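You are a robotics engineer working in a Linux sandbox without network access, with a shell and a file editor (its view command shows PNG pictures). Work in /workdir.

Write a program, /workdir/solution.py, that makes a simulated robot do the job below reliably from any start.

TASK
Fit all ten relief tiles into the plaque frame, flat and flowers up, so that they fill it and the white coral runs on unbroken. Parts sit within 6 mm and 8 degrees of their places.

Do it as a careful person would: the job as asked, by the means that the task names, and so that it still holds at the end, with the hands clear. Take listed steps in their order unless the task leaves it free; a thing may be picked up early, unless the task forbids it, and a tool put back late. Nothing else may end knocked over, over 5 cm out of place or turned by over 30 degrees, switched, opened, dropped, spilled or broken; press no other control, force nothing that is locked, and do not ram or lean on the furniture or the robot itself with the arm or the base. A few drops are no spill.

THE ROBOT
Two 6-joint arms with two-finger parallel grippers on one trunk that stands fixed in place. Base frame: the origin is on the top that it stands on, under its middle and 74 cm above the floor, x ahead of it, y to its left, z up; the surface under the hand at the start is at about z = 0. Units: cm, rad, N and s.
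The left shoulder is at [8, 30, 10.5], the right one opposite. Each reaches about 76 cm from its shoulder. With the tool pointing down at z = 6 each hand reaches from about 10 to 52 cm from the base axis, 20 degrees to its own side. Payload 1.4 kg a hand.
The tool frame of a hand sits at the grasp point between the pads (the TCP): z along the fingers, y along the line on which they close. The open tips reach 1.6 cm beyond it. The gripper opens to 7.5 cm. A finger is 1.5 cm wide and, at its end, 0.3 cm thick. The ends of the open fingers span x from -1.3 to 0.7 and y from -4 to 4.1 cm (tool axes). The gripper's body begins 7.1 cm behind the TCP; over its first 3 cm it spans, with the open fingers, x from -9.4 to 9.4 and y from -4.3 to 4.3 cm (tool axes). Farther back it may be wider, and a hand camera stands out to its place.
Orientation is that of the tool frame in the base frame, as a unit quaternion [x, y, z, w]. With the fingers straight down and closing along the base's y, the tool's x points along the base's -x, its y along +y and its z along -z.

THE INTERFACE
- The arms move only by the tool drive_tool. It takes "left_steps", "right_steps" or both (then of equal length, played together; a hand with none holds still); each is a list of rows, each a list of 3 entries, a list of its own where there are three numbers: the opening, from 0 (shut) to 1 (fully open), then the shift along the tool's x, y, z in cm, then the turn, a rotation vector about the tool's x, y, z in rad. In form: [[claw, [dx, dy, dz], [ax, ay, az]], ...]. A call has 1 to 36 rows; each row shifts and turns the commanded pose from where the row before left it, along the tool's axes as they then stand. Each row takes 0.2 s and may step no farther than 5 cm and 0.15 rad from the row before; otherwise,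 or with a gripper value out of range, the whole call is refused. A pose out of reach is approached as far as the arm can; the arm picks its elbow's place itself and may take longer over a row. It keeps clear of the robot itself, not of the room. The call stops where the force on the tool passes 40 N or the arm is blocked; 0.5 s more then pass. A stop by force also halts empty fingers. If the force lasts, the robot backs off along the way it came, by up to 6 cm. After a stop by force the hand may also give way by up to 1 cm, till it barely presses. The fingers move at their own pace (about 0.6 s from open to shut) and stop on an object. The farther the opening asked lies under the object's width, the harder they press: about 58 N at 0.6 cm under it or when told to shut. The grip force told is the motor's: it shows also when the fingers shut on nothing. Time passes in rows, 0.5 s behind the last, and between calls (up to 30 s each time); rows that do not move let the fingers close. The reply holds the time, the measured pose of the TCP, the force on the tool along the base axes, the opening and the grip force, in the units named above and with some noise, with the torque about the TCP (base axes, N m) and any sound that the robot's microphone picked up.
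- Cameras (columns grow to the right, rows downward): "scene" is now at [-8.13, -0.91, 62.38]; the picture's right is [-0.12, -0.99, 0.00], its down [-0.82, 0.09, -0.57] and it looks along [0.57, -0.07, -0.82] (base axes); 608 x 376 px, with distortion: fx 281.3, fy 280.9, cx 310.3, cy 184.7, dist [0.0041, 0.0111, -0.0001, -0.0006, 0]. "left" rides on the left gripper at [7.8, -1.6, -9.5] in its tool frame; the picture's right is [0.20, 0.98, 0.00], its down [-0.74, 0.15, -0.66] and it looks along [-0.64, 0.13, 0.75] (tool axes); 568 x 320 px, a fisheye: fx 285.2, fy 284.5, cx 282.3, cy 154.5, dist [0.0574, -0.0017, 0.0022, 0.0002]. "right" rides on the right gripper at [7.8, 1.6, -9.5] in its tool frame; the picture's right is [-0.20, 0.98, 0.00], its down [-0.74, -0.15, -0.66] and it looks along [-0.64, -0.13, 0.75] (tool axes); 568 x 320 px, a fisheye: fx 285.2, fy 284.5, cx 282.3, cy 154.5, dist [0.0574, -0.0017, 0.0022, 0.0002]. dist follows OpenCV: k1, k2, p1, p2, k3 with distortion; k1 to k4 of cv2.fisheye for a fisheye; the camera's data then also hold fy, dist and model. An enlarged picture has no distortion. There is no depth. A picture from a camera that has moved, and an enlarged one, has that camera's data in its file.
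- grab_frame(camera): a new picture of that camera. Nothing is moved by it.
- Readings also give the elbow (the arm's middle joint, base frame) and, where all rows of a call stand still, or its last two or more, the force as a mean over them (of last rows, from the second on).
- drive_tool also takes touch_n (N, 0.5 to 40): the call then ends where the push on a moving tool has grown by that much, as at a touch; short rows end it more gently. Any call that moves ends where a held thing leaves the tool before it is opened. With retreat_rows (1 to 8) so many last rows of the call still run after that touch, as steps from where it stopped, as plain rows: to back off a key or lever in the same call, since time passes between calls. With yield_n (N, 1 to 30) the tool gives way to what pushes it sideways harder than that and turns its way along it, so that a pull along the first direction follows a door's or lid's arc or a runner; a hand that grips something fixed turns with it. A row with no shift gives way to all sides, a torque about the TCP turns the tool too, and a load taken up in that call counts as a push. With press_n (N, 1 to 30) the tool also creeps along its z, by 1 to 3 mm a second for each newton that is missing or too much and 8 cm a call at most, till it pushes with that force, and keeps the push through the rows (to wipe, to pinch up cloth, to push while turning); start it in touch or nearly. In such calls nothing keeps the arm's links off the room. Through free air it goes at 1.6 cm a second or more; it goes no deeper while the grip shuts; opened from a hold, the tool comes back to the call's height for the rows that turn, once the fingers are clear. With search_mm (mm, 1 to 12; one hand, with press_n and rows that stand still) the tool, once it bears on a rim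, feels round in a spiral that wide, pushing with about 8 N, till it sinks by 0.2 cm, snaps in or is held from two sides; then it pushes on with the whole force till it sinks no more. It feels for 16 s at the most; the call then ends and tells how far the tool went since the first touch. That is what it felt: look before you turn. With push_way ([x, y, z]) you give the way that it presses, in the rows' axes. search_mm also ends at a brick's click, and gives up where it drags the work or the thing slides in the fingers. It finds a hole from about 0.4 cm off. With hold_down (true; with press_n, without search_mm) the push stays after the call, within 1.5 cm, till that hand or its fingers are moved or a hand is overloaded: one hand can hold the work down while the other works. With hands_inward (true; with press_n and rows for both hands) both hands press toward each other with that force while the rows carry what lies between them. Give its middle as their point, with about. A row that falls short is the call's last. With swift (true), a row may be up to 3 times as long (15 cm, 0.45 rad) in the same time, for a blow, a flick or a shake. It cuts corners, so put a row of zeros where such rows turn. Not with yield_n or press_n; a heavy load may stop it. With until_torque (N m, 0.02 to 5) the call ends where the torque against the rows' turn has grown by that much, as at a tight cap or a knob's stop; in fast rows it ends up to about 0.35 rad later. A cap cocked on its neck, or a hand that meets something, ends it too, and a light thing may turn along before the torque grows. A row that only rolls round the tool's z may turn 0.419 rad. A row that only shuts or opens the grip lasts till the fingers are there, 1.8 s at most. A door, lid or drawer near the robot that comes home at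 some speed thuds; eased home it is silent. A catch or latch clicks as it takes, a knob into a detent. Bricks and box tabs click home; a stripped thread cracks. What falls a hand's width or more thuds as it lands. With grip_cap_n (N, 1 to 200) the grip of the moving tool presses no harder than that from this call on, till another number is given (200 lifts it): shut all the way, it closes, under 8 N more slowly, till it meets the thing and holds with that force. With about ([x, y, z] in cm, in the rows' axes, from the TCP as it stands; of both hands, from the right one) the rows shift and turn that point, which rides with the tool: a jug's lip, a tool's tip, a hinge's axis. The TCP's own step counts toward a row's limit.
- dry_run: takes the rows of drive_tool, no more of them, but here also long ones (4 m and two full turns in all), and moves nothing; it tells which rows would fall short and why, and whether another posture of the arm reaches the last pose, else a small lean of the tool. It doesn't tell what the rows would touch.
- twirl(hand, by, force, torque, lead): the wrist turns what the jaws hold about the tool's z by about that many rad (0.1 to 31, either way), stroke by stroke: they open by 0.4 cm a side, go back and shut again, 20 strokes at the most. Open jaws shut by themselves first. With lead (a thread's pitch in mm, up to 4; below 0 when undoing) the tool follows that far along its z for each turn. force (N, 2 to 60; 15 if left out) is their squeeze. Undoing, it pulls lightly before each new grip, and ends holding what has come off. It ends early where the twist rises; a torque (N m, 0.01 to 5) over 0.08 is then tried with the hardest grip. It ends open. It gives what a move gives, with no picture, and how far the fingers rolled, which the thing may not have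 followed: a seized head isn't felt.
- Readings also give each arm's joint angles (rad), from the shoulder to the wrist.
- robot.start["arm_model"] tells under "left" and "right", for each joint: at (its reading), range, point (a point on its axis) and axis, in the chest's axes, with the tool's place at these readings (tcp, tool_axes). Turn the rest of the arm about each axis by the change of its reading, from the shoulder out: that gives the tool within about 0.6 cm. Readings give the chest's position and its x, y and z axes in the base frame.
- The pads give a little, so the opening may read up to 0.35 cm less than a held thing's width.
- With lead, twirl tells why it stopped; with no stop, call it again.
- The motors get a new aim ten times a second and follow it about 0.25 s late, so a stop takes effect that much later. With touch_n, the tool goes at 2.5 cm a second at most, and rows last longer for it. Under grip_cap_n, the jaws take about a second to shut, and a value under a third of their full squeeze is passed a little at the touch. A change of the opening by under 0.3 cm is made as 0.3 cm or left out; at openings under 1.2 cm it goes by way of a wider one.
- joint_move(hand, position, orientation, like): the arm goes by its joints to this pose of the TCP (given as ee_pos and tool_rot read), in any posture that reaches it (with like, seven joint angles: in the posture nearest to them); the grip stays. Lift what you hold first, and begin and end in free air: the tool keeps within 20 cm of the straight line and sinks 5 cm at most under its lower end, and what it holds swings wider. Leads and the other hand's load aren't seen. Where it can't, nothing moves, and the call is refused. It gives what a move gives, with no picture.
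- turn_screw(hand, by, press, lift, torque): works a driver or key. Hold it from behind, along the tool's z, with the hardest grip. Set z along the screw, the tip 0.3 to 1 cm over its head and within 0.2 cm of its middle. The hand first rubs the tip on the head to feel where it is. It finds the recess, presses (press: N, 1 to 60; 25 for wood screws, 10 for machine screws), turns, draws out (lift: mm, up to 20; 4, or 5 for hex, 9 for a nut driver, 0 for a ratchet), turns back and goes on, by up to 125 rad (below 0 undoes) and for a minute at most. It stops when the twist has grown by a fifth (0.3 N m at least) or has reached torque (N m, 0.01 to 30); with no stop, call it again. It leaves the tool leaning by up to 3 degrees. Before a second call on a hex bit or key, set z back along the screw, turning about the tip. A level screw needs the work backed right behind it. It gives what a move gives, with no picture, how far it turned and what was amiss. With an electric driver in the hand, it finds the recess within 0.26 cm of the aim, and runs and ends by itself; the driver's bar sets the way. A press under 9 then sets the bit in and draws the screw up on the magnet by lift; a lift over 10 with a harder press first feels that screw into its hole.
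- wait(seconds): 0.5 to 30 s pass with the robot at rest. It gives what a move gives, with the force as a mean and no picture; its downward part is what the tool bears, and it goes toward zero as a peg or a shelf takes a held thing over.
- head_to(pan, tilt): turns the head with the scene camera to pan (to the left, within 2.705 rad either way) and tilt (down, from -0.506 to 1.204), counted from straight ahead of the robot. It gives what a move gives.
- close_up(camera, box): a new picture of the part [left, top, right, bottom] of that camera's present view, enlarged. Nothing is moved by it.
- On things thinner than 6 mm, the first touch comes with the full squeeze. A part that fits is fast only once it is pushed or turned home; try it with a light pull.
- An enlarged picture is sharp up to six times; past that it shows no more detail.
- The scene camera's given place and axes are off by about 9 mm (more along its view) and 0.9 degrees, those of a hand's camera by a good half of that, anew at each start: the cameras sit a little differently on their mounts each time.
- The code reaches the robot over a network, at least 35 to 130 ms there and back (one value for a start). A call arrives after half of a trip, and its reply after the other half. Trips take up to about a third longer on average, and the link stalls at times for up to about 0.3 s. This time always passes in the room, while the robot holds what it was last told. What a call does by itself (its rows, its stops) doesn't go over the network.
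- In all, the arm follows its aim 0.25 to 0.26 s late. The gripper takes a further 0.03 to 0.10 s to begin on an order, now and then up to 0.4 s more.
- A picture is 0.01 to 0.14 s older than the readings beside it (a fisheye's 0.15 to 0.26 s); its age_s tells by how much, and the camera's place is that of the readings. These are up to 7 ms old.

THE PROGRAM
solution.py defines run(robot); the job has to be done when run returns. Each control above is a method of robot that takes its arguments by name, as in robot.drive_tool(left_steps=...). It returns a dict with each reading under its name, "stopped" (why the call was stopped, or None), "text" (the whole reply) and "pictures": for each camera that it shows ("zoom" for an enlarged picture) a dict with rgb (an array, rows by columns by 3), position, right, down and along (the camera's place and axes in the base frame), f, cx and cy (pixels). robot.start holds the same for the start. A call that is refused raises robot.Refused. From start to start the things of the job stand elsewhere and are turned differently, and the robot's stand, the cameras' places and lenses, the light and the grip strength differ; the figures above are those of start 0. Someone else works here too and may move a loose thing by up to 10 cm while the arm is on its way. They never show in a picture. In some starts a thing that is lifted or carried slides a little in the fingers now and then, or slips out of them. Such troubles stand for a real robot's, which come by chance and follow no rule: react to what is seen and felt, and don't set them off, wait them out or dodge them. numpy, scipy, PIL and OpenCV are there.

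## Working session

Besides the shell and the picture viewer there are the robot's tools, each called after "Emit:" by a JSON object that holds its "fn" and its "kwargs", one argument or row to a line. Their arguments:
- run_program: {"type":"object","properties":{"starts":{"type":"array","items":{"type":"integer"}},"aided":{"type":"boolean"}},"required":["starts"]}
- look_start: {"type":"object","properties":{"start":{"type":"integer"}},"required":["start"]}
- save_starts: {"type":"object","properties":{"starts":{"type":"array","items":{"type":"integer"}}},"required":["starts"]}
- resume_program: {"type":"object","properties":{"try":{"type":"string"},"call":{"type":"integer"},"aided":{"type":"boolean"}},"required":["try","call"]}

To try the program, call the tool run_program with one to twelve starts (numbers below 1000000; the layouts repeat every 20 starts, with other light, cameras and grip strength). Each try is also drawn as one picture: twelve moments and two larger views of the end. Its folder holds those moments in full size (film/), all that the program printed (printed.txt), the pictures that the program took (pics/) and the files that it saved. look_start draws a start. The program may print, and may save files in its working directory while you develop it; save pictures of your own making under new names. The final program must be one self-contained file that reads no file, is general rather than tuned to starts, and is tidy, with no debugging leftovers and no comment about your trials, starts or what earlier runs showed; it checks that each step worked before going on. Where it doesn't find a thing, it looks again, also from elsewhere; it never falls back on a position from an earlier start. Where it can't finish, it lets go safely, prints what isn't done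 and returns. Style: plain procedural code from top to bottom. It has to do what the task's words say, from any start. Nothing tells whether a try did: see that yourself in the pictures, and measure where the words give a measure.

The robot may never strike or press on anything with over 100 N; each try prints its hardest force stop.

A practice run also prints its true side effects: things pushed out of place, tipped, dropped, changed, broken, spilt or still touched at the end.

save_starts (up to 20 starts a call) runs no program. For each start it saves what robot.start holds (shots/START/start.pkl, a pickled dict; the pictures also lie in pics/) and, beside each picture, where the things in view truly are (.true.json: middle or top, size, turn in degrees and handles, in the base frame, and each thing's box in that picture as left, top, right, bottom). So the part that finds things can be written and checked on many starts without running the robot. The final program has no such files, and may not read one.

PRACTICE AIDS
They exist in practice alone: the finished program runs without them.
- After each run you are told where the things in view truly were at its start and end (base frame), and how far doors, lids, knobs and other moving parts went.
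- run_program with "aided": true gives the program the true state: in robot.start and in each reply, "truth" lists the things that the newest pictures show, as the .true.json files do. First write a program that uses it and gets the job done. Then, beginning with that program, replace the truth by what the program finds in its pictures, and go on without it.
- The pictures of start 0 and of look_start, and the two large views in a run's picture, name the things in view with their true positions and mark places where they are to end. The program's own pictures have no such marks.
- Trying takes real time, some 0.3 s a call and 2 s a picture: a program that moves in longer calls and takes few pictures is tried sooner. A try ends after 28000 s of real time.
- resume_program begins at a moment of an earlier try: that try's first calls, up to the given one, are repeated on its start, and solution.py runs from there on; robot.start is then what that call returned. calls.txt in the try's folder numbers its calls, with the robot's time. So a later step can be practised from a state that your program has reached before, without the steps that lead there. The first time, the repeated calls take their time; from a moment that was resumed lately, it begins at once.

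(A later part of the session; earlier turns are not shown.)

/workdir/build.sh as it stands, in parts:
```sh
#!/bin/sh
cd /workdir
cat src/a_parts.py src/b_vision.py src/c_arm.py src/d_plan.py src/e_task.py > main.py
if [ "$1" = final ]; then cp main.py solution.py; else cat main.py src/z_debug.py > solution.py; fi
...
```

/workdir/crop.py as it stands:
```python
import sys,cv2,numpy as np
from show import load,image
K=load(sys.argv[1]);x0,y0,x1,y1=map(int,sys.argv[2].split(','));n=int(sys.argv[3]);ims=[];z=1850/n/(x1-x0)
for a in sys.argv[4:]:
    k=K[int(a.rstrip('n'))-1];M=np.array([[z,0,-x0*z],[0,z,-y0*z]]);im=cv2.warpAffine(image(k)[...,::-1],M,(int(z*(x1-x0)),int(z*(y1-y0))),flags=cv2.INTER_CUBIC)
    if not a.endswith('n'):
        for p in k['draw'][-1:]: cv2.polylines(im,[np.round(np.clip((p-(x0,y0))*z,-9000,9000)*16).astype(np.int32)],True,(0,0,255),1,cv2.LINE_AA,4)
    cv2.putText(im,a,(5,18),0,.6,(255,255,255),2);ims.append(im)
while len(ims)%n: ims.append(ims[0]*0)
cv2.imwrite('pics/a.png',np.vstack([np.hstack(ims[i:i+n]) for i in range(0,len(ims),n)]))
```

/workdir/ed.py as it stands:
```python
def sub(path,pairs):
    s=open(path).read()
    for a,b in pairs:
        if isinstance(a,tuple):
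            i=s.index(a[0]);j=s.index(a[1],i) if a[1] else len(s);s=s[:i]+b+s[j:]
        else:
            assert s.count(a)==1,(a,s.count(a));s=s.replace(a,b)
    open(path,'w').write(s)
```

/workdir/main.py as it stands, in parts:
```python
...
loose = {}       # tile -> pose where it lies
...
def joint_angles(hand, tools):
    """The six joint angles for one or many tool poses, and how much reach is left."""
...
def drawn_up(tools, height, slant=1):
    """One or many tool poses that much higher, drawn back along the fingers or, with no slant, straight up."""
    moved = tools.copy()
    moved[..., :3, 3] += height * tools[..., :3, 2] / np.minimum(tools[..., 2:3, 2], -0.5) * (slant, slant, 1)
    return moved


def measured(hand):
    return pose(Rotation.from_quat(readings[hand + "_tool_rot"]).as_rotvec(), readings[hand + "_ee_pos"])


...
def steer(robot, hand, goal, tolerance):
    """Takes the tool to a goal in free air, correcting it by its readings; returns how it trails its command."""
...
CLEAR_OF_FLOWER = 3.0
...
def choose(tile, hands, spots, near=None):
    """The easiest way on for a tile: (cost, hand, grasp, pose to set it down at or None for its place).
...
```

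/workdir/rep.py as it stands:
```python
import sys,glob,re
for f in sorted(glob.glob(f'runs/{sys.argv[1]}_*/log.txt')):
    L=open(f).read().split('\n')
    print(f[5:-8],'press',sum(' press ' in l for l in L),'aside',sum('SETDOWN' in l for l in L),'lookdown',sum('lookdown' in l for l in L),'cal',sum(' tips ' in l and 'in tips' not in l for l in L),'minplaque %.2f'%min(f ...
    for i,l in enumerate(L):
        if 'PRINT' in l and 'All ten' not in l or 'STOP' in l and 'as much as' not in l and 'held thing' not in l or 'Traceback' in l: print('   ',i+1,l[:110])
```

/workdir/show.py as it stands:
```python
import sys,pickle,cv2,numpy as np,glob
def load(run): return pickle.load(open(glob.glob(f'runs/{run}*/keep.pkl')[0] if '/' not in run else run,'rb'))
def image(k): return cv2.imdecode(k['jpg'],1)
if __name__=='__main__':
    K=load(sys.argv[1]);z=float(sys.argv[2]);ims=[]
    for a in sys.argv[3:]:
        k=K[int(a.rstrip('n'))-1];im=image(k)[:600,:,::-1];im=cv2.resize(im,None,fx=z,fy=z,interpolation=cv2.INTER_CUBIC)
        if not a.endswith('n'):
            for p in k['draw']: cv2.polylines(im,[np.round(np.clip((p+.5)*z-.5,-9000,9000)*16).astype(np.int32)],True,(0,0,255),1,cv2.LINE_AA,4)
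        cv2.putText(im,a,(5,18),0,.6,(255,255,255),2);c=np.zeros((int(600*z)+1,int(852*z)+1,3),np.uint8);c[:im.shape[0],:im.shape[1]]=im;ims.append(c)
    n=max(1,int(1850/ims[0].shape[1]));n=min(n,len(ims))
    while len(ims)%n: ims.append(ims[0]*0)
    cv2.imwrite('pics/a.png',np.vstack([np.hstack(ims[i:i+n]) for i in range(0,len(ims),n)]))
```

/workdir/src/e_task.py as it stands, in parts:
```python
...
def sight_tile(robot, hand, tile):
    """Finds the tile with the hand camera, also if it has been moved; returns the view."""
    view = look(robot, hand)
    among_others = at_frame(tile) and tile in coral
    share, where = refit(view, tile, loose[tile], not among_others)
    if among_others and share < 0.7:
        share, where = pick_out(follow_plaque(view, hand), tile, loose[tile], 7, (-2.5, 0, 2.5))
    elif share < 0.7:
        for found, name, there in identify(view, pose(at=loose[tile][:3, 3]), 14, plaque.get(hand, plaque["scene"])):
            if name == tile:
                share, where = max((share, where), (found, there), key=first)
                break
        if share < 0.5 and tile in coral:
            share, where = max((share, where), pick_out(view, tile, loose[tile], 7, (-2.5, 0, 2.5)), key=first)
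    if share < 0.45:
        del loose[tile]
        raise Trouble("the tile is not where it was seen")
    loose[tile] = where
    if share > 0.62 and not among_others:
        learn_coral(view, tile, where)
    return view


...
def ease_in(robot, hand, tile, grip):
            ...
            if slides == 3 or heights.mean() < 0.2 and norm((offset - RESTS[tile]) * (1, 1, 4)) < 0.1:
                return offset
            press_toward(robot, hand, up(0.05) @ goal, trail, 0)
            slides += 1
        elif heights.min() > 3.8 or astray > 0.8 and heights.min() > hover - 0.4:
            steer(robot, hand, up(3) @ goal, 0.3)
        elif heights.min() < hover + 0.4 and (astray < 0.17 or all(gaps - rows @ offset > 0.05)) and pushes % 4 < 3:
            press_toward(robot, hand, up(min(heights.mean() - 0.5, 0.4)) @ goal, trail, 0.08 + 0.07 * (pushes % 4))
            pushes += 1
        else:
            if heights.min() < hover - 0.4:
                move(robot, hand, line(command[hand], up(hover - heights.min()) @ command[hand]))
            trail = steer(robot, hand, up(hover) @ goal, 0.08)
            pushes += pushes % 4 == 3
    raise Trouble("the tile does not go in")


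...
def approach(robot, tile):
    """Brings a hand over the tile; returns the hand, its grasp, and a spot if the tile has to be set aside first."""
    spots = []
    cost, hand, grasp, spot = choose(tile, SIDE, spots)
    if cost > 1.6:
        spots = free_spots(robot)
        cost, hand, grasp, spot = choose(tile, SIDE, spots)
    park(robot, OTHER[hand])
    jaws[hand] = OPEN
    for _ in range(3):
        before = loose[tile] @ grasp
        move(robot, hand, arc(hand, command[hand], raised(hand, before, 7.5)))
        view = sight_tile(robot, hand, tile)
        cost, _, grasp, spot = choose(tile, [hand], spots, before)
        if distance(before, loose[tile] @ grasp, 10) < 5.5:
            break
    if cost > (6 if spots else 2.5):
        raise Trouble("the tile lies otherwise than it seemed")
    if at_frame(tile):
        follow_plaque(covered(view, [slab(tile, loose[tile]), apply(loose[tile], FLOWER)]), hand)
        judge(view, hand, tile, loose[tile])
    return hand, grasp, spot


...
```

```bash
cd /workdir && cat > /tmp/e3.py <<'E'
import sys;sys.path.insert(0,'/workdir')
from ed import sub
sub('src/e_task.py',[
('''    if cost > (6 if spots else 2.5):
''','''    if 0.6 < joint_angles(hand, loose[tile] @ grasp)[1] < 2.6:
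        # Near the end of the arm's reach, a closer look decides on the grasp.
        steer(robot, hand, drawn_up(loose[tile] @ grasp, CLEAR_OF_FLOWER + 0.5), 0.5)
        view = sight_tile(robot, hand, tile)
        cost, _, grasp, spot = choose(tile, [hand], spots, measured(hand))
    if cost > (7 if spots else 3):
'''),
])
E
python3 /tmp/e3.py; ./build.sh; sed -n 186,200p runs/020_start36/log.txt | cut -c1-190;  grep -n "sight 9\|identify.* 9 \|PRINT" runs/020_start36/log.txt | cut -c1-190
```

```text
 249.8 c188     lie 5 off [0.55 0.33 0.26] z 0.30..0.47 entry [0.31 0.22 0.  ] clear 0.38 of 0.30
 252.8 c192   plaque p68 right 0.74/1 [35.01 -3.16  3.33] [ 0.68 -1.65  2.94] 1:0.74 7:0.73 5:0.71
 252.8 c192     lie 5 off [0.55 0.32 0.2 ] z 0.07..0.12 entry [0.3  0.22 0.  ] clear 0.39 of 0.30
 252.8 c192     lie 5 off [0.6  0.35 0.2 ] z -0.02..0.03 entry [0.3  0.22 0.  ] clear 0.42 of 0.30
 252.8 c192   home right 5 p68 share 0.77/1 False
 252.8 c192   judge right 5 p68 share 0.77/1 NO
 252.8 c192 PRINT Tile 5: the tile does not lie flat in its place.
 254.4 c193 choose 5 ['left', 'right'] 0 cost 0.03 right lean 0 q [ 0.83  0.51  1.51  1.09 -0.02 -0.78] None tile [ 28.93  -0.57   3.28   2.19 -86.85]
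 257.2 c196     refit 5 p69 0.78 [ 0.06 -0.21  0.01 -0.14  1.21  0.04]
 257.2 c196   sight 5 p69 share 0.78/6 [ 28.99  -0.78   3.29   1.05 -86.82] in tips [-0.48 -0.33  7.8 ] F [-2.8, -2.7, -1.6] 98
 257.2 c196 choose 5 ['right'] 0 cost 0.05 right lean 0 q [ 0.82  0.52  1.5   1.11 -0.   -0.77] None tile [ 28.99  -0.78   3.29   1.05 -86.82]
 257.2 c196   plaque p69 right 0.82/1 [35.11 -3.37  3.15] [ 0.71 -1.03  3.14] 1:0.92 7:0.80
 257.2 c196     lie 5 off [0.52 0.29 0.06] z 0.22..0.25 entry [0.25 0.22 0.  ] clear 0.36 of 0.30
 257.2 c196     lie 5 off [0.54 0.38 0.06] z 0.00..0.03 entry [0.25 0.22 0.  ] clear 0.45 of 0.30
 257.2 c196   home right 5 p69 share 0.78/7 False
14:  56.1 c35   identify p17 [ 47.81 -49.06] 0.91 9 [ 47.37 -49.11   1.82  12.47 -71.49]
192: 252.8 c192 PRINT Tile 5: the tile does not lie flat in its place.
455: 580.4 c478   identify p142 [ 47.37 -49.11] 0.76 9 [ 48.91 -48.01   2.78   6.51 -67.74]
456: 580.4 c478   sight 9 p142 share 0.76/22 [ 48.91 -48.01   2.78   6.51 -67.74] in tips [-1.89 -0.69  7.26] F [-2.1, 0.6, -1.6] 231
460: 582.7 c481   identify p143 [ 48.91 -48.01] 0.69 9 [ 49.2  -47.86   2.82   7.69 -67.23]
461: 582.7 c481   sight 9 p143 share 0.76/182 [ 49.2  -47.86   2.82   7.69 -67.23] in tips [-0.99 -0.15  3.24] F [-6.4, 1.4, -1.6] 231
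589: 719.5 c613 PRINT Tile 9: the tile does not go in.
593: 740.3 c622   identify p177 [ 49.04 -47.74] 0.49 9 [ 48.46 -48.4    2.38   9.5  -76.12]
595: 740.3 c622   sight 9 p177 share 0.75/244 [ 48.85 -48.64   1.69   6.58 -75.77] in tips [ 2.49 -0.89  9.29] F [-3.5, 1.3, -0.7] 237
599: 756.9 c625   sight 9 p178 share 0.78/6 [ 48.8  -48.69   1.97   7.08 -76.02] in tips [-0.08 -0.15  3.23] F [-1.1, 1.2, 1.2] 237
603: 764.9 c630 PRINT Tile 9: stopped in row 11 (right hand): the held thing left the tool; the commanded pose is now the measured one.
606: 770.6 c635   identify p180 [ 48.72 -48.69] 0.75 9 [ 49.28 -49.66   2.09   3.6  -74.17]
607: 770.6 c635   sight 9 p180 share 0.80/54 [ 49.28 -49.66   2.09   3.6  -74.17] in tips [ 1.79 -0.04  8.7 ] F [-1.2, -0.5, 0.0] 237
611: 773.2 c638   identify p181 [ 49.28 -49.66] 0.59 9 [ 48.94 -49.97   2.35   8.19 -73.48]
612: 773.2 c638   sight 9 p181 share 0.77/182 [ 49.14 -49.82   2.23   4.53 -74.19] in tips [ 0.55 -0.12  3.35] F [-2.0, 1.2, 1.4] 237
669: 841.3 c697 PRINT Tile 6: stopped in row 11 (right hand): the held thing left the tool; the commanded pose is now the measured one.
824:1027.5 c837 PRINT All ten tiles lie flat in their places.
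```

```bash
cd /workdir && sed -n 160,187p runs/020_start36/log.txt | cut -c1-190; python3 crop.py 020_start36 280,150,620,490 3 67 68 142 143 144 185
```

```text
 237.1 c169   held 5 p61 share 0.79/1 moved [-0.01  0.    0.02 -0.4   0.11 -0.02] gap 2.69 28.8 F [2.1, 2.1, -0.5]
 237.1 c169   plaque p61 right 0.69/1 [35.01 -3.12  3.3 ] [ 0.52 -1.49  2.95] 1:0.72 7:0.70
 237.1 c169     lie 5 off [0.43 0.15 0.21] z 1.30..1.32 entry [0.43 0.22 0.  ] clear 0.21 of 0.30
 240.2 c170     press 0.08
 240.2 c172   held 5 p62 share 0.80/1 moved [-0.01  0.    0.03 -0.44  0.07  0.01] gap 2.69 28.3 F [-0.9, -0.5, -1.8]
 240.2 c172   plaque p62 right 0.69/1 [35.04 -3.21  3.27] [ 0.67 -1.58  2.77] 1:0.72 7:0.72
 240.2 c172     lie 5 off [0.41 0.18 0.23] z 0.39..0.46 entry [0.42 0.22 0.  ] clear 0.24 of 0.30
 241.6 c173     press 0
 241.6 c175   held 5 p63 share 0.79/1 moved [ 0.04 -0.01 -0.07  0.28  0.44  0.04] gap 2.69 29.2 F [0.5, -0.8, -0.6]
 241.6 c175   plaque p63 right 0.67/1 [34.99 -3.09  3.27] [ 0.56 -1.51  3.03] 1:0.72 7:0.68
 241.6 c175     lie 5 off [ 0.03 -0.07 -0.17] z 0.32..0.41 entry [0.42 0.22 0.  ] clear -0.00 of 0.30
 242.9 c176     press 0
 242.9 c178   held 5 p64 share 0.75/1 moved [ 0.05 -0.01 -0.15  1.41  0.14  0.08] gap 2.69 28.7 F [-1.4, -2.3, 1.2]
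 242.9 c178   plaque p64 right 0.68/1 [34.97 -3.08  3.29] [ 0.56 -1.39  3.03] 1:0.74 7:0.71
 242.9 c178     lie 5 off [-0.1  -0.07 -0.09] z 0.19..0.40 entry [0.34 0.22 0.  ] clear 0.00 of 0.30
 244.2 c179     press 0
 244.2 c181   held 5 p65 share 0.77/1 moved [ 0.01 -0.   -0.08  1.23 -1.05  0.33] gap 2.69 28.9 F [2.1, 2.3, 5.9]
 244.2 c181   plaque p65 right 0.67/1 [34.99 -3.14  3.26] [ 0.43 -1.5   3.06] 1:0.74 7:0.70
 244.2 c181     lie 5 off [-0.11 -0.11 -0.29] z 0.34..0.55 entry [0.3  0.22 0.  ] clear -0.06 of 0.30
 246.7 c183     steer 1 err [-0.   -0.    0.01  0.74 -0.17  0.63] trail [-0.04  0.14  0.24  0.61 -0.29  0.5 ]
 246.7 c185   held 5 p66 share 0.79/1 moved [-0.1   0.02  0.22 -1.65 -0.55 -0.04] gap 2.69 28.5 F [1.6, 1.8, 0.0]
 246.7 c185   plaque p66 right 0.71/1 [35.09 -3.25  3.33] [ 0.64 -1.51  2.71] 1:0.73 7:0.72
 246.7 c185     lie 5 off [ 0.28  0.22 -0.29] z 0.95..1.12 entry [0.31 0.22 0.  ] clear 0.25 of 0.30
 249.8 c186     press 0.15000000000000002
 249.8 c188   held 5 p67 share 0.80/1 moved [-0.02  0.    0.05 -0.83 -0.14 -0.01] gap 2.69 28.4 F [-0.8, -0.7, -1.2]
 249.8 c188   plaque p67 right 0.72/1 [34.99 -3.24  3.28] [ 0.65 -1.45  2.78] 1:0.76 7:0.71
 249.8 c188     lie 5 off [0.55 0.33 0.26] z 0.30..0.47 entry [0.31 0.22 0.  ] clear 0.38 of 0.30
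 252.8 c192   plaque p68 right 0.74/1 [35.01 -3.16  3.33] [ 0.68 -1.65  2.94] 1:0.74 7:0.73 5:0.71
```

View /workdir/pics/a.png

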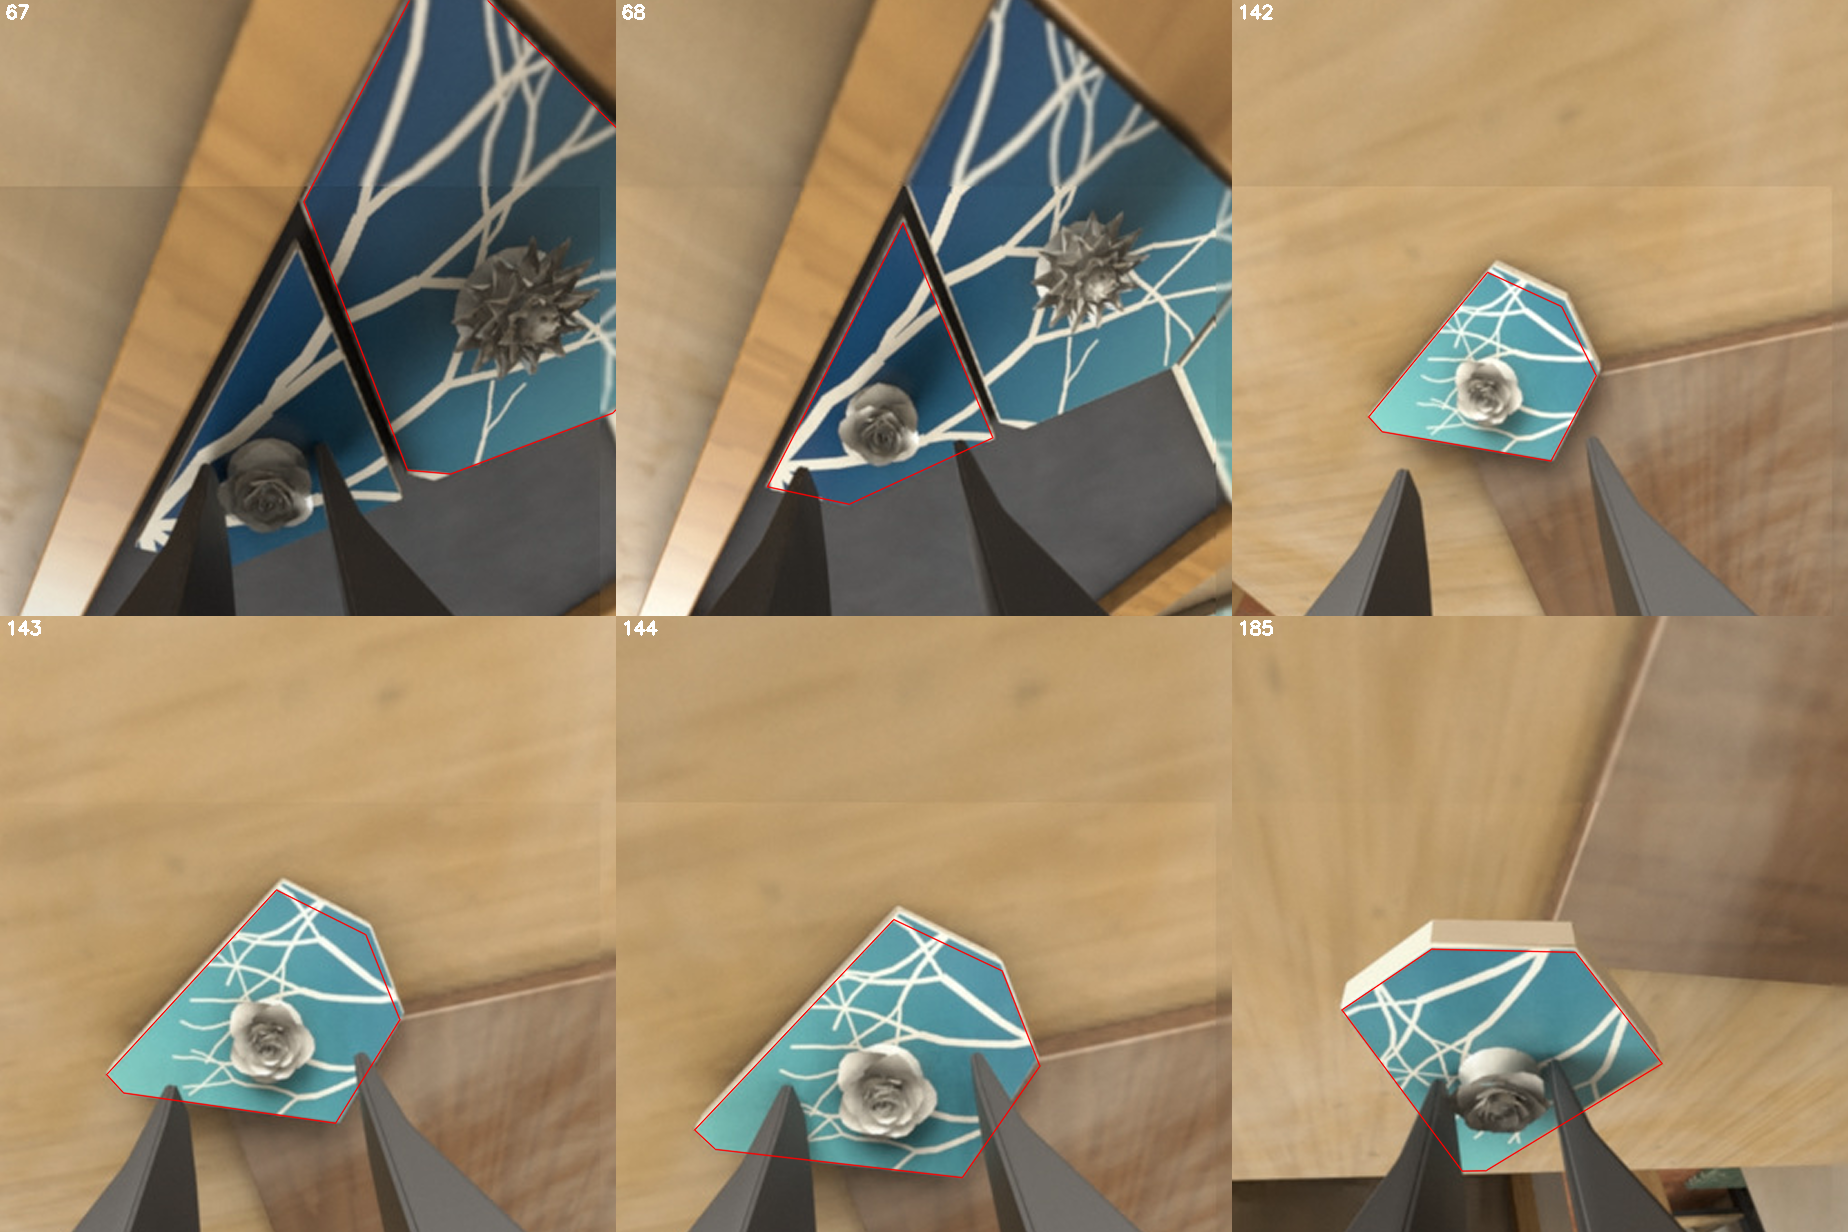

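```bash
cd /workdir && cat > /tmp/e4.py <<'E'
import sys;sys.path.insert(0,'/workdir')
from ed import sub
sub('src/e_task.py',[
("            pushes += 1\n","            pushes, slides = pushes + 1, 0\n"),
("if share > 0.62 and not among_others","if share > 0.7 and not among_others"),
])
E
python3 /tmp/e4.py; ./build.sh; cp -r src src_v6; python3 -m pyflakes main.py 2>/dev/null
```

```text
(no output)
```

Emit:
{"fn": "run_program", "kwargs": {
  "starts": [62,55,59,51,56,60,65,58,44,50,46,48]
}}

```text
start 62: the program ran to its end; ended at 692 s after 586 calls; force stops 0; side effects: none; picture: runs/022_start62/film.png
truly, at the start (base frame, cm): plaque frame middle [30.0, 16.0, 1.2], turned -90.0 degrees; relief tile middle [17.1, 57.2, 2.4], turned -104.0 degrees; relief tile middle [18.8, 39.1, 2.2], turned -114.0 degrees; relief tile middle [32.0, 45.0, 2.4], turned -65.0 degrees; relief tile middle [48.0, 58.4, 1.9], turned -144.0 degrees; relief tile middle [49.8, 30.0, 1.4], turned -98.0 degrees; relief tile middle [18.0, -5.7, 2.2], turned 40.0 degrees; relief tile middle [24.0, -30.8, 1.4], turned 97.0 degrees; relief tile middle [29.4, -16.0, 2.4], turned -133.0 degrees; relief tile middle [51.7, -1.9, 1.4], turned -38.0 degrees; relief tile middle [47.1, -23.6, 2.2], turned -86.0 degrees; tile board middle [31.0, 46.0, 0.5], turned -90.0 degrees; second tile board middle [31.0, -14.0, 0.5], turned -90.0 degrees
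truly, at the end (base frame, cm): plaque frame middle [30.0, 16.0, 1.2], turned -90.0 degrees; relief tile middle [25.2, 11.8, 2.6], turned -90.0 degrees; relief tile middle [34.6, 25.2, 2.4], turned -90.0 degrees; relief tile middle [28.6, 16.5, 2.6], turned -90.0 degrees; relief tile middle [25.9, 6.4, 2.4], turned -90.0 degrees; relief tile middle [33.4, 20.6, 2.6], turned -90.0 degrees; relief tile middle [24.6, 19.8, 2.4], turned -90.0 degrees; relief tile middle [34.2, 6.2, 2.6], turned -90.0 degrees; relief tile middle [26.4, 24.4, 2.6], turned -90.0 degrees; relief tile middle [35.4, 15.3, 2.6], turned -90.0 degrees; relief tile middle [33.6, 11.1, 2.4], turned -90.0 degrees
All ten tiles lie flat in their places.

start 55: the program ran to its end; ended at 835 s after 610 calls; force stops 0; side effects: none; picture: runs/022_start55/film.png
truly, at the start (base frame, cm): plaque frame middle [35.0, 6.0, 1.2], turned -90.0 degrees; relief tile middle [16.9, 45.8, 2.0], turned 158.0 degrees; relief tile middle [23.6, 31.0, 2.2], turned -112.0 degrees; relief tile middle [36.5, 37.4, 2.4], turned -63.0 degrees; relief tile middle [34.7, 53.4, 1.8], turned 4.0 degrees; relief tile middle [56.3, 37.2, 1.4], turned -33.0 degrees; relief tile middle [23.0, -15.7, 2.2], turned 40.0 degrees; relief tile middle [17.0, -36.2, 2.0], turned 52.0 degrees; relief tile middle [34.4, -26.0, 2.4], turned -133.0 degrees; relief tile middle [55.4, 0.1, 1.4], turned 47.0 degrees; relief tile middle [53.7, -39.2, 1.6], turned -165.0 degrees; second tile board middle [36.0, -24.0, 0.5], turned -90.0 degrees; tile board middle [35.5, 38.4, 0.5], turned -88.0 degrees
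truly, at the end (base frame, cm): plaque frame middle [35.0, 6.0, 1.2], turned -90.0 degrees; relief tile middle [30.2, 2.0, 2.6], turned -90.0 degrees; relief tile middle [39.6, 15.2, 2.4], turned -90.0 degrees; relief tile middle [33.7, 6.7, 2.6], turned -90.0 degrees; relief tile middle [30.9, -3.6, 2.4], turned -90.0 degrees; relief tile middle [38.6, 10.7, 2.6], turned -90.0 degrees; relief tile middle [29.6, 9.9, 2.4], turned -90.0 degrees; relief tile middle [39.2, -3.8, 2.6], turned -90.0 degrees; relief tile middle [31.3, 14.5, 2.6], turned -90.0 degrees; relief tile middle [40.6, 5.4, 2.6], turned -90.0 degrees; relief tile middle [38.5, 1.2, 2.4], turned -90.0 degrees
All ten tiles lie flat in their places.

start 59: the program ran to its end; ended at 891 s after 675 calls; force stops 0; side effects: none; picture: runs/022_start59/film.png
truly, at the start (base frame, cm): plaque frame middle [35.0, 6.0, 1.2], turned -90.0 degrees; relief tile middle [22.4, 46.2, 2.4], turned 46.0 degrees; relief tile middle [23.1, 30.6, 2.2], turned -114.0 degrees; relief tile middle [36.2, 36.6, 2.4], turned -64.0 degrees; relief tile middle [45.4, 50.8, 2.0], turned 25.0 degrees; relief tile middle [52.9, 30.1, 2.2], turned -74.0 degrees; relief tile middle [23.0, -15.7, 2.2], turned 40.0 degrees; relief tile middle [35.0, -41.0, 1.4], turned 74.0 degrees; relief tile middle [34.4, -26.0, 2.4], turned -133.0 degrees; relief tile middle [55.6, -17.7, 1.4], turned -45.0 degrees; relief tile middle [51.1, -39.8, 1.6], turned 147.0 degrees; second tile board middle [36.0, -24.0, 0.5], turned -90.0 degrees; tile board middle [35.2, 37.6, 0.5], turned -89.0 degrees
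truly, at the end (base frame, cm): plaque frame middle [35.0, 6.0, 1.2], turned -90.0 degrees; relief tile middle [30.2, 2.1, 2.6], turned -90.0 degrees; relief tile middle [39.5, 15.1, 2.4], turned -91.0 degrees; relief tile middle [33.7, 6.7, 2.6], turned -89.0 degrees; relief tile middle [30.9, -3.4, 2.4], turned -90.0 degrees; relief tile middle [38.5, 10.7, 2.6], turned -90.0 degrees; relief tile middle [29.5, 9.9, 2.4], turned -90.0 degrees; relief tile middle [39.0, -3.8, 2.6], turned -90.0 degrees; relief tile middle [31.3, 14.6, 2.6], turned -90.0 degrees; relief tile middle [40.6, 5.3, 2.6], turned -90.0 degrees; relief tile middle [38.5, 1.2, 2.4], turned -90.0 degrees
Tile 9: the tile does not go in.
All ten tiles lie flat in their places.

start 51: the program ran to its end; ended at 905 s after 625 calls; force stops 0; side effects: none; picture: runs/022_start51/film.png
truly, at the start (base frame, cm): plaque frame middle [35.0, 11.0, 1.2], turned -90.0 degrees; relief tile middle [26.9, 51.9, 2.4], turned -7.0 degrees; relief tile middle [23.8, 34.1, 2.2], turned -114.0 degrees; relief tile middle [37.0, 40.0, 2.4], turned -65.0 degrees; relief tile middle [38.3, 56.6, 1.7], turned 6.0 degrees; relief tile middle [55.0, 32.2, 2.0], turned -88.0 degrees; relief tile middle [22.4, -11.0, 2.2], turned 38.0 degrees; relief tile middle [17.2, -27.3, 1.9], turned -25.0 degrees; relief tile middle [33.5, -21.6, 2.4], turned -135.0 degrees; relief tile middle [54.7, -15.3, 1.8], turned -6.0 degrees; relief tile middle [33.3, -35.7, 1.7], turned 51.0 degrees; second tile board middle [35.1, -19.7, 0.5], turned -92.0 degrees; tile board middle [36.0, 41.0, 0.5], turned -90.0 degrees
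truly, at the end (base frame, cm): plaque frame middle [35.0, 11.0, 1.2], turned -90.0 degrees; relief tile middle [30.2, 7.0, 2.6], turned -90.0 degrees; relief tile middle [39.6, 20.2, 2.4], turned -90.0 degrees; relief tile middle [33.6, 11.6, 2.6], turned -90.0 degrees; relief tile middle [30.9, 1.5, 2.4], turned -90.0 degrees; relief tile middle [38.5, 15.6, 2.6], turned -91.0 degrees; relief tile middle [29.5, 14.8, 2.4], turned -90.0 degrees; relief tile middle [39.1, 1.4, 2.6], turned -90.0 degrees; relief tile middle [31.3, 19.5, 2.6], turned -90.0 degrees; relief tile middle [40.5, 10.3, 2.6], turned -90.0 degrees; relief tile middle [38.5, 6.2, 2.4], turned -90.0 degrees
Tile 1: stopped in row 7 (left hand): the held thing left the tool; the commanded pose is now the measured one.
Tile 3: stopped in row 12 (left hand): the held thing left the tool; the commanded pose is now the measured one.
All ten tiles lie flat in their places.

start 56: the program ran to its end; ended at 936 s after 652 calls; force stops 0; side effects: none; picture: runs/022_start56/film.png
truly, at the start (base frame, cm): plaque frame middle [35.0, -4.0, 1.2], turned -90.0 degrees; relief tile middle [25.5, 33.8, 2.4], turned 83.0 degrees; relief tile middle [25.3, 20.7, 2.2], turned -110.0 degrees; relief tile middle [37.9, 27.7, 2.4], turned -60.0 degrees; relief tile middle [47.4, 44.6, 1.8], turned 121.0 degrees; relief tile middle [53.2, -4.2, 1.4], turned -3.0 degrees; relief tile middle [22.1, -26.7, 2.2], turned 40.0 degrees; relief tile middle [21.5, -44.2, 2.4], turned 76.0 degrees; relief tile middle [33.6, -36.9, 2.4], turned -132.0 degrees; relief tile middle [52.6, -26.7, 2.0], turned 93.0 degrees; relief tile middle [49.4, -47.3, 2.1], turned -71.0 degrees; tile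 board middle [36.9, 28.7, 0.5], turned -85.0 degrees; second tile board middle [35.2, -34.9, 0.5], turned -90.0 degrees
truly, at the end (base frame, cm): plaque frame middle [35.0, -4.0, 1.2], turned -90.0 degrees; relief tile middle [30.2, -8.0, 2.6], turned -90.0 degrees; relief tile middle [39.5, 5.1, 2.4], turned -90.0 degrees; relief tile middle [33.6, -3.4, 2.6], turned -90.0 degrees; relief tile middle [31.1, -13.4, 2.4], turned -90.0 degrees; relief tile middle [38.6, 0.7, 2.6], turned -90.0 degrees; relief tile middle [29.5, -0.1, 2.4], turned -90.0 degrees; relief tile middle [39.2, -13.5, 2.6], turned -90.0 degrees; relief tile middle [31.3, 4.6, 2.6], turned -90.0 degrees; relief tile middle [40.6, -4.6, 2.6], turned -90.0 degrees; relief tile middle [38.6, -8.7, 2.4], turned -90.0 degrees
Tile 1: stopped in row 7 (left hand): the held thing left the tool; the commanded pose is now the measured one.
Tile 0: stopped in row 28 (left hand): the held thing left the tool; the commanded pose is now the measured one.
Tile 0: the tile is not where it was seen.
All ten tiles lie flat in their places.

start 60: the program ran to its end; ended at 799 s after 611 calls; force stops 0; side effects: none; picture: runs/022_start60/film.png
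truly, at the start (base frame, cm): plaque frame middle [35.0, -4.0, 1.2], turned -90.0 degrees; relief tile middle [20.4, 34.6, 2.4], turned -155.0 degrees; relief tile middle [23.8, 19.1, 2.2], turned -114.0 degrees; relief tile middle [37.0, 25.0, 2.4], turned -65.0 degrees; relief tile middle [39.1, 40.7, 1.8], turned 157.0 degrees; relief tile middle [57.0, -2.4, 1.4], turned 126.0 degrees; relief tile middle [17.3, -42.7, 1.2], turned -74.0 degrees; relief tile middle [31.6, -50.5, 1.4], turned 102.0 degrees; relief tile middle [34.4, -36.0, 2.4], turned -133.0 degrees; relief tile middle [55.3, -27.4, 1.8], turned 117.0 degrees; relief tile middle [57.1, -43.5, 1.2], turned -119.0 degrees; tile board middle [36.0, 26.0, 0.5], turned -90.0 degrees; second tile board middle [36.0, -34.0, 0.5], turned -90.0 degrees
truly, at the end (base frame, cm): plaque frame middle [35.0, -4.0, 1.2], turned -90.0 degrees; relief tile middle [30.2, -7.9, 2.6], turned -90.0 degrees; relief tile middle [39.5, 5.2, 2.4], turned -90.0 degrees; relief tile middle [33.7, -3.3, 2.6], turned -90.0 degrees; relief tile middle [30.9, -13.3, 2.4], turned -90.0 degrees; relief tile middle [38.4, 0.7, 2.6], turned -90.0 degrees; relief tile middle [29.5, -0.1, 2.4], turned -90.0 degrees; relief tile middle [39.2, -13.6, 2.6], turned -90.0 degrees; relief tile middle [31.4, 4.6, 2.6], turned -90.0 degrees; relief tile middle [40.6, -4.7, 2.6], turned -90.0 degrees; relief tile middle [38.6, -8.7, 2.4], turned -90.0 degrees
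Tile 8: stopped in row 8 (right hand): the held thing left the tool; the commanded pose is now the measured one.
All ten tiles lie flat in their places.

start 65: the program ran to its end; ended at 752 s after 590 calls; force stops 0; side effects: none; picture: runs/022_start65/film.png
truly, at the start (base frame, cm): plaque frame middle [35.0, 16.0, 1.2], turned -90.0 degrees; relief tile middle [23.7, 56.4, 2.4], turned -66.0 degrees; relief tile middle [25.2, 40.6, 2.2], turned -117.0 degrees; relief tile middle [38.7, 45.8, 2.4], turned -68.0 degrees; relief tile middle [57.5, 53.1, 1.7], turned 150.0 degrees; relief tile middle [54.7, 29.8, 1.4], turned 163.0 degrees; relief tile middle [23.0, -6.3, 2.2], turned 40.0 degrees; relief tile middle [21.5, -24.3, 2.4], turned -109.0 degrees; relief tile middle [34.6, -16.4, 2.4], turned -132.0 degrees; relief tile middle [56.2, -7.8, 1.4], turned -57.0 degrees; relief tile middle [49.6, -30.8, 1.2], turned -133.0 degrees; second tile board middle [36.1, -14.4, 0.5], turned -89.0 degrees; tile board middle [37.8, 46.9, 0.5], turned -93.0 degrees
truly, at the end (base frame, cm): plaque frame middle [35.0, 16.0, 1.2], turned -90.0 degrees; relief tile middle [30.2, 11.8, 2.6], turned -90.0 degrees; relief tile middle [39.5, 25.1, 2.4], turned -90.0 degrees; relief tile middle [33.6, 16.5, 2.6], turned -90.0 degrees; relief tile middle [30.9, 6.5, 2.4], turned -90.0 degrees; relief tile middle [38.5, 20.6, 2.6], turned -90.0 degrees; relief tile middle [29.5, 19.7, 2.4], turned -90.0 degrees; relief tile middle [39.2, 6.3, 2.6], turned -90.0 degrees; relief tile middle [31.3, 24.5, 2.6], turned -90.0 degrees; relief tile middle [40.5, 15.3, 2.6], turned -90.0 degrees; relief tile middle [38.6, 11.1, 2.4], turned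 -90.0 degrees
All ten tiles lie flat in their places.

start 58: the program ran to its end; ended at 904 s after 650 calls; force stops 0; side effects: none; picture: runs/022_start58/film.png
truly, at the start (base frame, cm): plaque frame middle [35.0, 6.0, 1.2], turned -90.0 degrees; relief tile middle [25.1, 42.0, 2.4], turned 79.0 degrees; relief tile middle [23.8, 29.1, 2.2], turned -114.0 degrees; relief tile middle [37.0, 35.0, 2.4], turned -65.0 degrees; relief tile middle [57.3, 29.9, 1.2], turned 151.0 degrees; relief tile middle [54.4, 0.2, 1.4], turned 112.0 degrees; relief tile middle [23.0, -15.7, 2.2], turned 40.0 degrees; relief tile middle [24.2, -41.2, 1.4], turned 73.0 degrees; relief tile middle [34.4, -26.0, 2.4], turned -133.0 degrees; relief tile middle [53.4, -12.1, 2.1], turned -74.0 degrees; relief tile middle [55.9, -25.7, 1.7], turned 135.0 degrees; second tile board middle [36.0, -24.0, 0.5], turned -90.0 degrees; tile board middle [36.0, 36.0, 0.5], turned -90.0 degrees
truly, at the end (base frame, cm): plaque frame middle [35.0, 6.0, 1.2], turned -90.0 degrees; relief tile middle [30.2, 2.1, 2.6], turned -90.0 degrees; relief tile middle [39.5, 15.2, 2.4], turned -90.0 degrees; relief tile middle [33.7, 6.6, 2.6], turned -90.0 degrees; relief tile middle [30.9, -3.5, 2.4], turned -90.0 degrees; relief tile middle [38.5, 10.6, 2.6], turned -90.0 degrees; relief tile middle [29.5, 9.9, 2.4], turned -90.0 degrees; relief tile middle [39.1, -3.8, 2.6], turned -90.0 degrees; relief tile middle [31.3, 14.5, 2.6], turned -89.0 degrees; relief tile middle [40.6, 5.4, 2.6], turned -90.0 degrees; relief tile middle [38.7, 1.3, 2.4], turned -90.0 degrees
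All ten tiles lie flat in their places.

start 44: the program ran to its end; ended at 719 s after 555 calls; force stops 0; side effects: none; picture: runs/022_start44/film.png
truly, at the start (base frame, cm): plaque frame middle [30.0, 11.0, 1.2], turned -90.0 degrees; relief tile middle [15.8, 52.4, 2.4], turned -111.0 degrees; relief tile middle [18.8, 34.1, 2.2], turned -114.0 degrees; relief tile middle [32.0, 40.0, 2.4], turned -65.0 degrees; relief tile middle [41.9, 55.1, 1.9], turned 170.0 degrees; relief tile middle [51.9, 26.1, 1.4], turned 10.0 degrees; relief tile middle [16.7, -12.1, 2.2], turned 39.0 degrees; relief tile middle [15.5, -22.3, 2.4], turned 80.0 degrees; relief tile middle [28.1, -22.4, 2.4], turned -133.0 degrees; relief tile middle [52.6, -21.9, 1.4], turned 89.0 degrees; relief tile middle [48.7, -6.2, 1.7], turned -52.0 degrees; second tile board middle [29.7, -20.4, 0.5], turned -90.0 degrees; tile board middle [31.0, 41.0, 0.5], turned -90.0 degrees
truly, at the end (base frame, cm): plaque frame middle [30.0, 11.0, 1.2], turned -90.0 degrees; relief tile middle [25.2, 6.9, 2.6], turned -90.0 degrees; relief tile middle [34.6, 20.1, 2.4], turned -90.0 degrees; relief tile middle [28.6, 11.6, 2.6], turned -90.0 degrees; relief tile middle [26.0, 1.5, 2.4], turned -90.0 degrees; relief tile middle [33.5, 15.6, 2.6], turned -90.0 degrees; relief tile middle [24.5, 14.7, 2.4], turned -90.0 degrees; relief tile middle [34.2, 1.2, 2.6], turned -90.0 degrees; relief tile middle [26.3, 19.5, 2.6], turned -90.0 degrees; relief tile middle [35.5, 10.2, 2.6], turned -90.0 degrees; relief tile middle [33.5, 6.1, 2.4], turned -90.0 degrees
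Tile 1: stopped in row 11 (left hand): the held thing left the tool; the commanded pose is now the measured one.
All ten tiles lie flat in their places.

start 50: the program ran to its end; ended at 809 s after 616 calls; force stops 0; side effects: none; picture: runs/022_start50/film.png
truly, at the start (base frame, cm): plaque frame middle [35.0, -4.0, 1.2], turned -90.0 degrees; relief tile middle [19.1, 35.9, 2.2], turned -61.0 degrees; relief tile middle [23.8, 19.1, 2.2], turned -114.0 degrees; relief tile middle [37.0, 25.0, 2.4], turned -65.0 degrees; relief tile middle [43.3, 43.8, 1.2], turned -102.0 degrees; relief tile middle [55.3, 31.3, 1.9], turned 45.0 degrees; relief tile middle [54.8, -9.7, 1.2], turned -110.0 degrees; relief tile middle [21.6, -43.0, 2.4], turned -161.0 degrees; relief tile middle [32.9, -37.0, 2.4], turned -131.0 degrees; relief tile middle [55.5, -29.8, 1.4], turned -18.0 degrees; relief tile middle [51.5, -48.9, 1.9], turned 31.0 degrees; tile board middle [36.0, 26.0, 0.5], turned -90.0 degrees; second tile board middle [34.4, -35.0, 0.5], turned -88.0 degrees
truly, at the end (base frame, cm): plaque frame middle [35.0, -4.0, 1.2], turned -90.0 degrees; relief tile middle [30.2, -8.0, 2.6], turned -90.0 degrees; relief tile middle [39.6, 5.0, 2.4], turned -90.0 degrees; relief tile middle [33.6, -3.4, 2.6], turned -90.0 degrees; relief tile middle [31.1, -13.6, 2.4], turned -90.0 degrees; relief tile middle [38.6, 0.6, 2.6], turned -90.0 degrees; relief tile middle [29.5, -0.1, 2.4], turned -90.0 degrees; relief tile middle [39.2, -13.8, 2.6], turned -90.0 degrees; relief tile middle [31.3, 4.5, 2.6], turned -90.0 degrees; relief tile middle [40.6, -4.7, 2.6], turned -90.0 degrees; relief tile middle [38.6, -8.8, 2.4], turned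 -90.0 degrees
All ten tiles lie flat in their places.

start 46: the program ran to its end; ended at 809 s after 624 calls; force stops 0; side effects: none; picture: runs/022_start46/film.png
truly, at the start (base frame, cm): plaque frame middle [35.0, 16.0, 1.2], turned -90.0 degrees; relief tile middle [26.6, 54.2, 2.4], turned 82.0 degrees; relief tile middle [26.0, 41.2, 2.2], turned -111.0 degrees; relief tile middle [38.8, 47.8, 2.4], turned -62.0 degrees; relief tile middle [55.4, 51.5, 1.9], turned 37.0 degrees; relief tile middle [56.9, 24.1, 1.4], turned -90.0 degrees; relief tile middle [21.3, -7.2, 2.2], turned 40.0 degrees; relief tile middle [19.9, -24.0, 2.4], turned -69.0 degrees; relief tile middle [32.9, -17.3, 2.4], turned -132.0 degrees; relief tile middle [55.2, -9.0, 1.4], turned -154.0 degrees; relief tile middle [32.6, -30.8, 1.8], turned -7.0 degrees; second tile board middle [34.4, -15.3, 0.5], turned -89.0 degrees; tile board middle [37.8, 48.8, 0.5], turned -87.0 degrees
truly, at the end (base frame, cm): plaque frame middle [35.0, 16.0, 1.2], turned -90.0 degrees; relief tile middle [30.2, 12.0, 2.6], turned -90.0 degrees; relief tile middle [39.5, 25.1, 2.4], turned -90.0 degrees; relief tile middle [33.5, 16.6, 2.6], turned -90.0 degrees; relief tile middle [30.9, 6.5, 2.4], turned -90.0 degrees; relief tile middle [38.6, 20.7, 2.6], turned -90.0 degrees; relief tile middle [29.5, 19.9, 2.4], turned -90.0 degrees; relief tile middle [39.1, 6.2, 2.6], turned -90.0 degrees; relief tile middle [31.3, 24.6, 2.6], turned -90.0 degrees; relief tile middle [40.5, 15.4, 2.6], turned -90.0 degrees; relief tile middle [38.6, 11.2, 2.4], turned -90.0 degrees
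Tile 4: the tile has been moved.
Tile 8: stopped in row 12 (left hand): the held thing left the tool; the commanded pose is now the measured one.
All ten tiles lie flat in their places.

start 48: the program ran to its end; ended at 813 s after 615 calls; force stops 0; side effects: none; picture: runs/022_start48/film.png
truly, at the start (base frame, cm): plaque frame middle [35.0, 6.0, 1.2], turned -90.0 degrees; relief tile middle [26.2, 47.0, 2.4], turned -123.0 degrees; relief tile middle [23.8, 29.1, 2.2], turned -114.0 degrees; relief tile middle [37.0, 35.0, 2.4], turned -65.0 degrees; relief tile middle [48.0, 48.5, 2.1], turned -38.0 degrees; relief tile middle [57.4, 29.7, 1.4], turned 75.0 degrees; relief tile middle [18.1, -23.2, 2.0], turned 1.0 degrees; relief tile middle [19.6, -38.6, 2.1], turned -177.0 degrees; relief tile middle [33.9, -26.9, 2.4], turned -134.0 degrees; relief tile middle [54.6, -2.9, 1.4], turned 153.0 degrees; relief tile middle [54.8, -29.4, 1.8], turned -42.0 degrees; second tile board middle [35.5, -24.9, 0.5], turned -91.0 degrees; tile board middle [36.0, 36.0, 0.5], turned -90.0 degrees
truly, at the end (base frame, cm): plaque frame middle [35.0, 6.0, 1.2], turned -90.0 degrees; relief tile middle [30.2, 2.1, 2.6], turned -90.0 degrees; relief tile middle [39.5, 15.2, 2.4], turned -90.0 degrees; relief tile middle [33.6, 6.7, 2.6], turned -90.0 degrees; relief tile middle [31.1, -3.5, 2.4], turned -90.0 degrees; relief tile middle [38.5, 10.6, 2.6], turned -90.0 degrees; relief tile middle [29.6, 10.0, 2.4], turned -90.0 degrees; relief tile middle [39.1, -3.7, 2.6], turned -89.0 degrees; relief tile middle [31.4, 14.6, 2.6], turned -90.0 degrees; relief tile middle [40.5, 5.4, 2.6], turned -90.0 degrees; relief tile middle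 [38.5, 1.2, 2.4], turned -90.0 degrees
All ten tiles lie flat in their places.
```

```bash
cd /workdir && cat build.sh && python3 rep.py 022 | tail -60 && wc -l src/*.py
```

```text
#!/bin/sh
cd /workdir
cat src/a_parts.py src/b_vision.py src/c_arm.py src/d_plan.py src/e_task.py > main.py
if [ "$1" = final ]; then cp main.py solution.py; else cat main.py src/z_debug.py > solution.py; fi
python3 -c "import main"
022_start44 press 32 aside 3 lookdown 0 cal 10 minplaque 0.63 minheld 0.74
    45  126.2 c55 PRINT Tile 1: stopped in row 11 (left hand): the held thing left the tool; the commanded pose is no
022_start46 press 32 aside 4 lookdown 0 cal 10 minplaque 0.62 minheld 0.64
    192  311.2 c207 PRINT Tile 4: the tile has been moved.
    265  428.5 c288 PRINT Tile 8: stopped in row 12 (left hand): the held thing left the tool; the commanded pose is n
022_start48 press 43 aside 4 lookdown 0 cal 10 minplaque 0.57 minheld 0.70
022_start50 press 35 aside 4 lookdown 0 cal 10 minplaque 0.57 minheld 0.67
022_start51 press 37 aside 4 lookdown 0 cal 12 minplaque 0.59 minheld 0.69
    49  150.0 c65 PRINT Tile 1: stopped in row 7 (left hand): the held thing left the tool; the commanded pose is now
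    547  850.1 c581 PRINT Tile 3: stopped in row 12 (left hand): the held thing left the tool; the commanded pose is n
022_start55 press 41 aside 3 lookdown 0 cal 10 minplaque 0.60 minheld 0.70
022_start56 press 35 aside 3 lookdown 0 cal 10 minplaque 0.53 minheld 0.65
    48  139.2 c59 PRINT Tile 1: stopped in row 7 (left hand): the held thing left the tool; the commanded pose is now
    362  548.1 c399 PRINT Tile 0: stopped in row 28 (left hand): the held thing left the tool; the commanded pose is n
    367  572.1 c406 PRINT Tile 0: the tile is not where it was seen.
022_start58 press 40 aside 5 lookdown 0 cal 10 minplaque 0.59 minheld 0.71
022_start59 press 55 aside 3 lookdown 0 cal 10 minplaque 0.53 minheld 0.67
    503  716.0 c525 PRINT Tile 9: the tile does not go in.
022_start60 press 37 aside 3 lookdown 0 cal 10 minplaque 0.61 minheld 0.67
    258  396.3 c282 PRINT Tile 8: stopped in row 8 (right hand): the held thing left the tool; the commanded pose is n
022_start62 press 41 aside 2 lookdown 0 cal 10 minplaque 0.54 minheld 0.74
022_start65 press 35 aside 4 lookdown 0 cal 10 minplaque 0.60 minheld 0.66
  201 src/a_parts.py
  476 src/b_vision.py
  206 src/c_arm.py
   64 src/d_plan.py
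  392 src/e_task.py
   77 src/z_debug.py
 1416 total
```

```bash
cd /workdir && grep -n -i -E "tile 9|does not go in" runs/022_start59/log.txt | head -20; wc -l runs/022_start59/log.txt
```

```text
503: 716.0 c525 PRINT Tile 9: the tile does not go in.
683 runs/022_start59/log.txt
```

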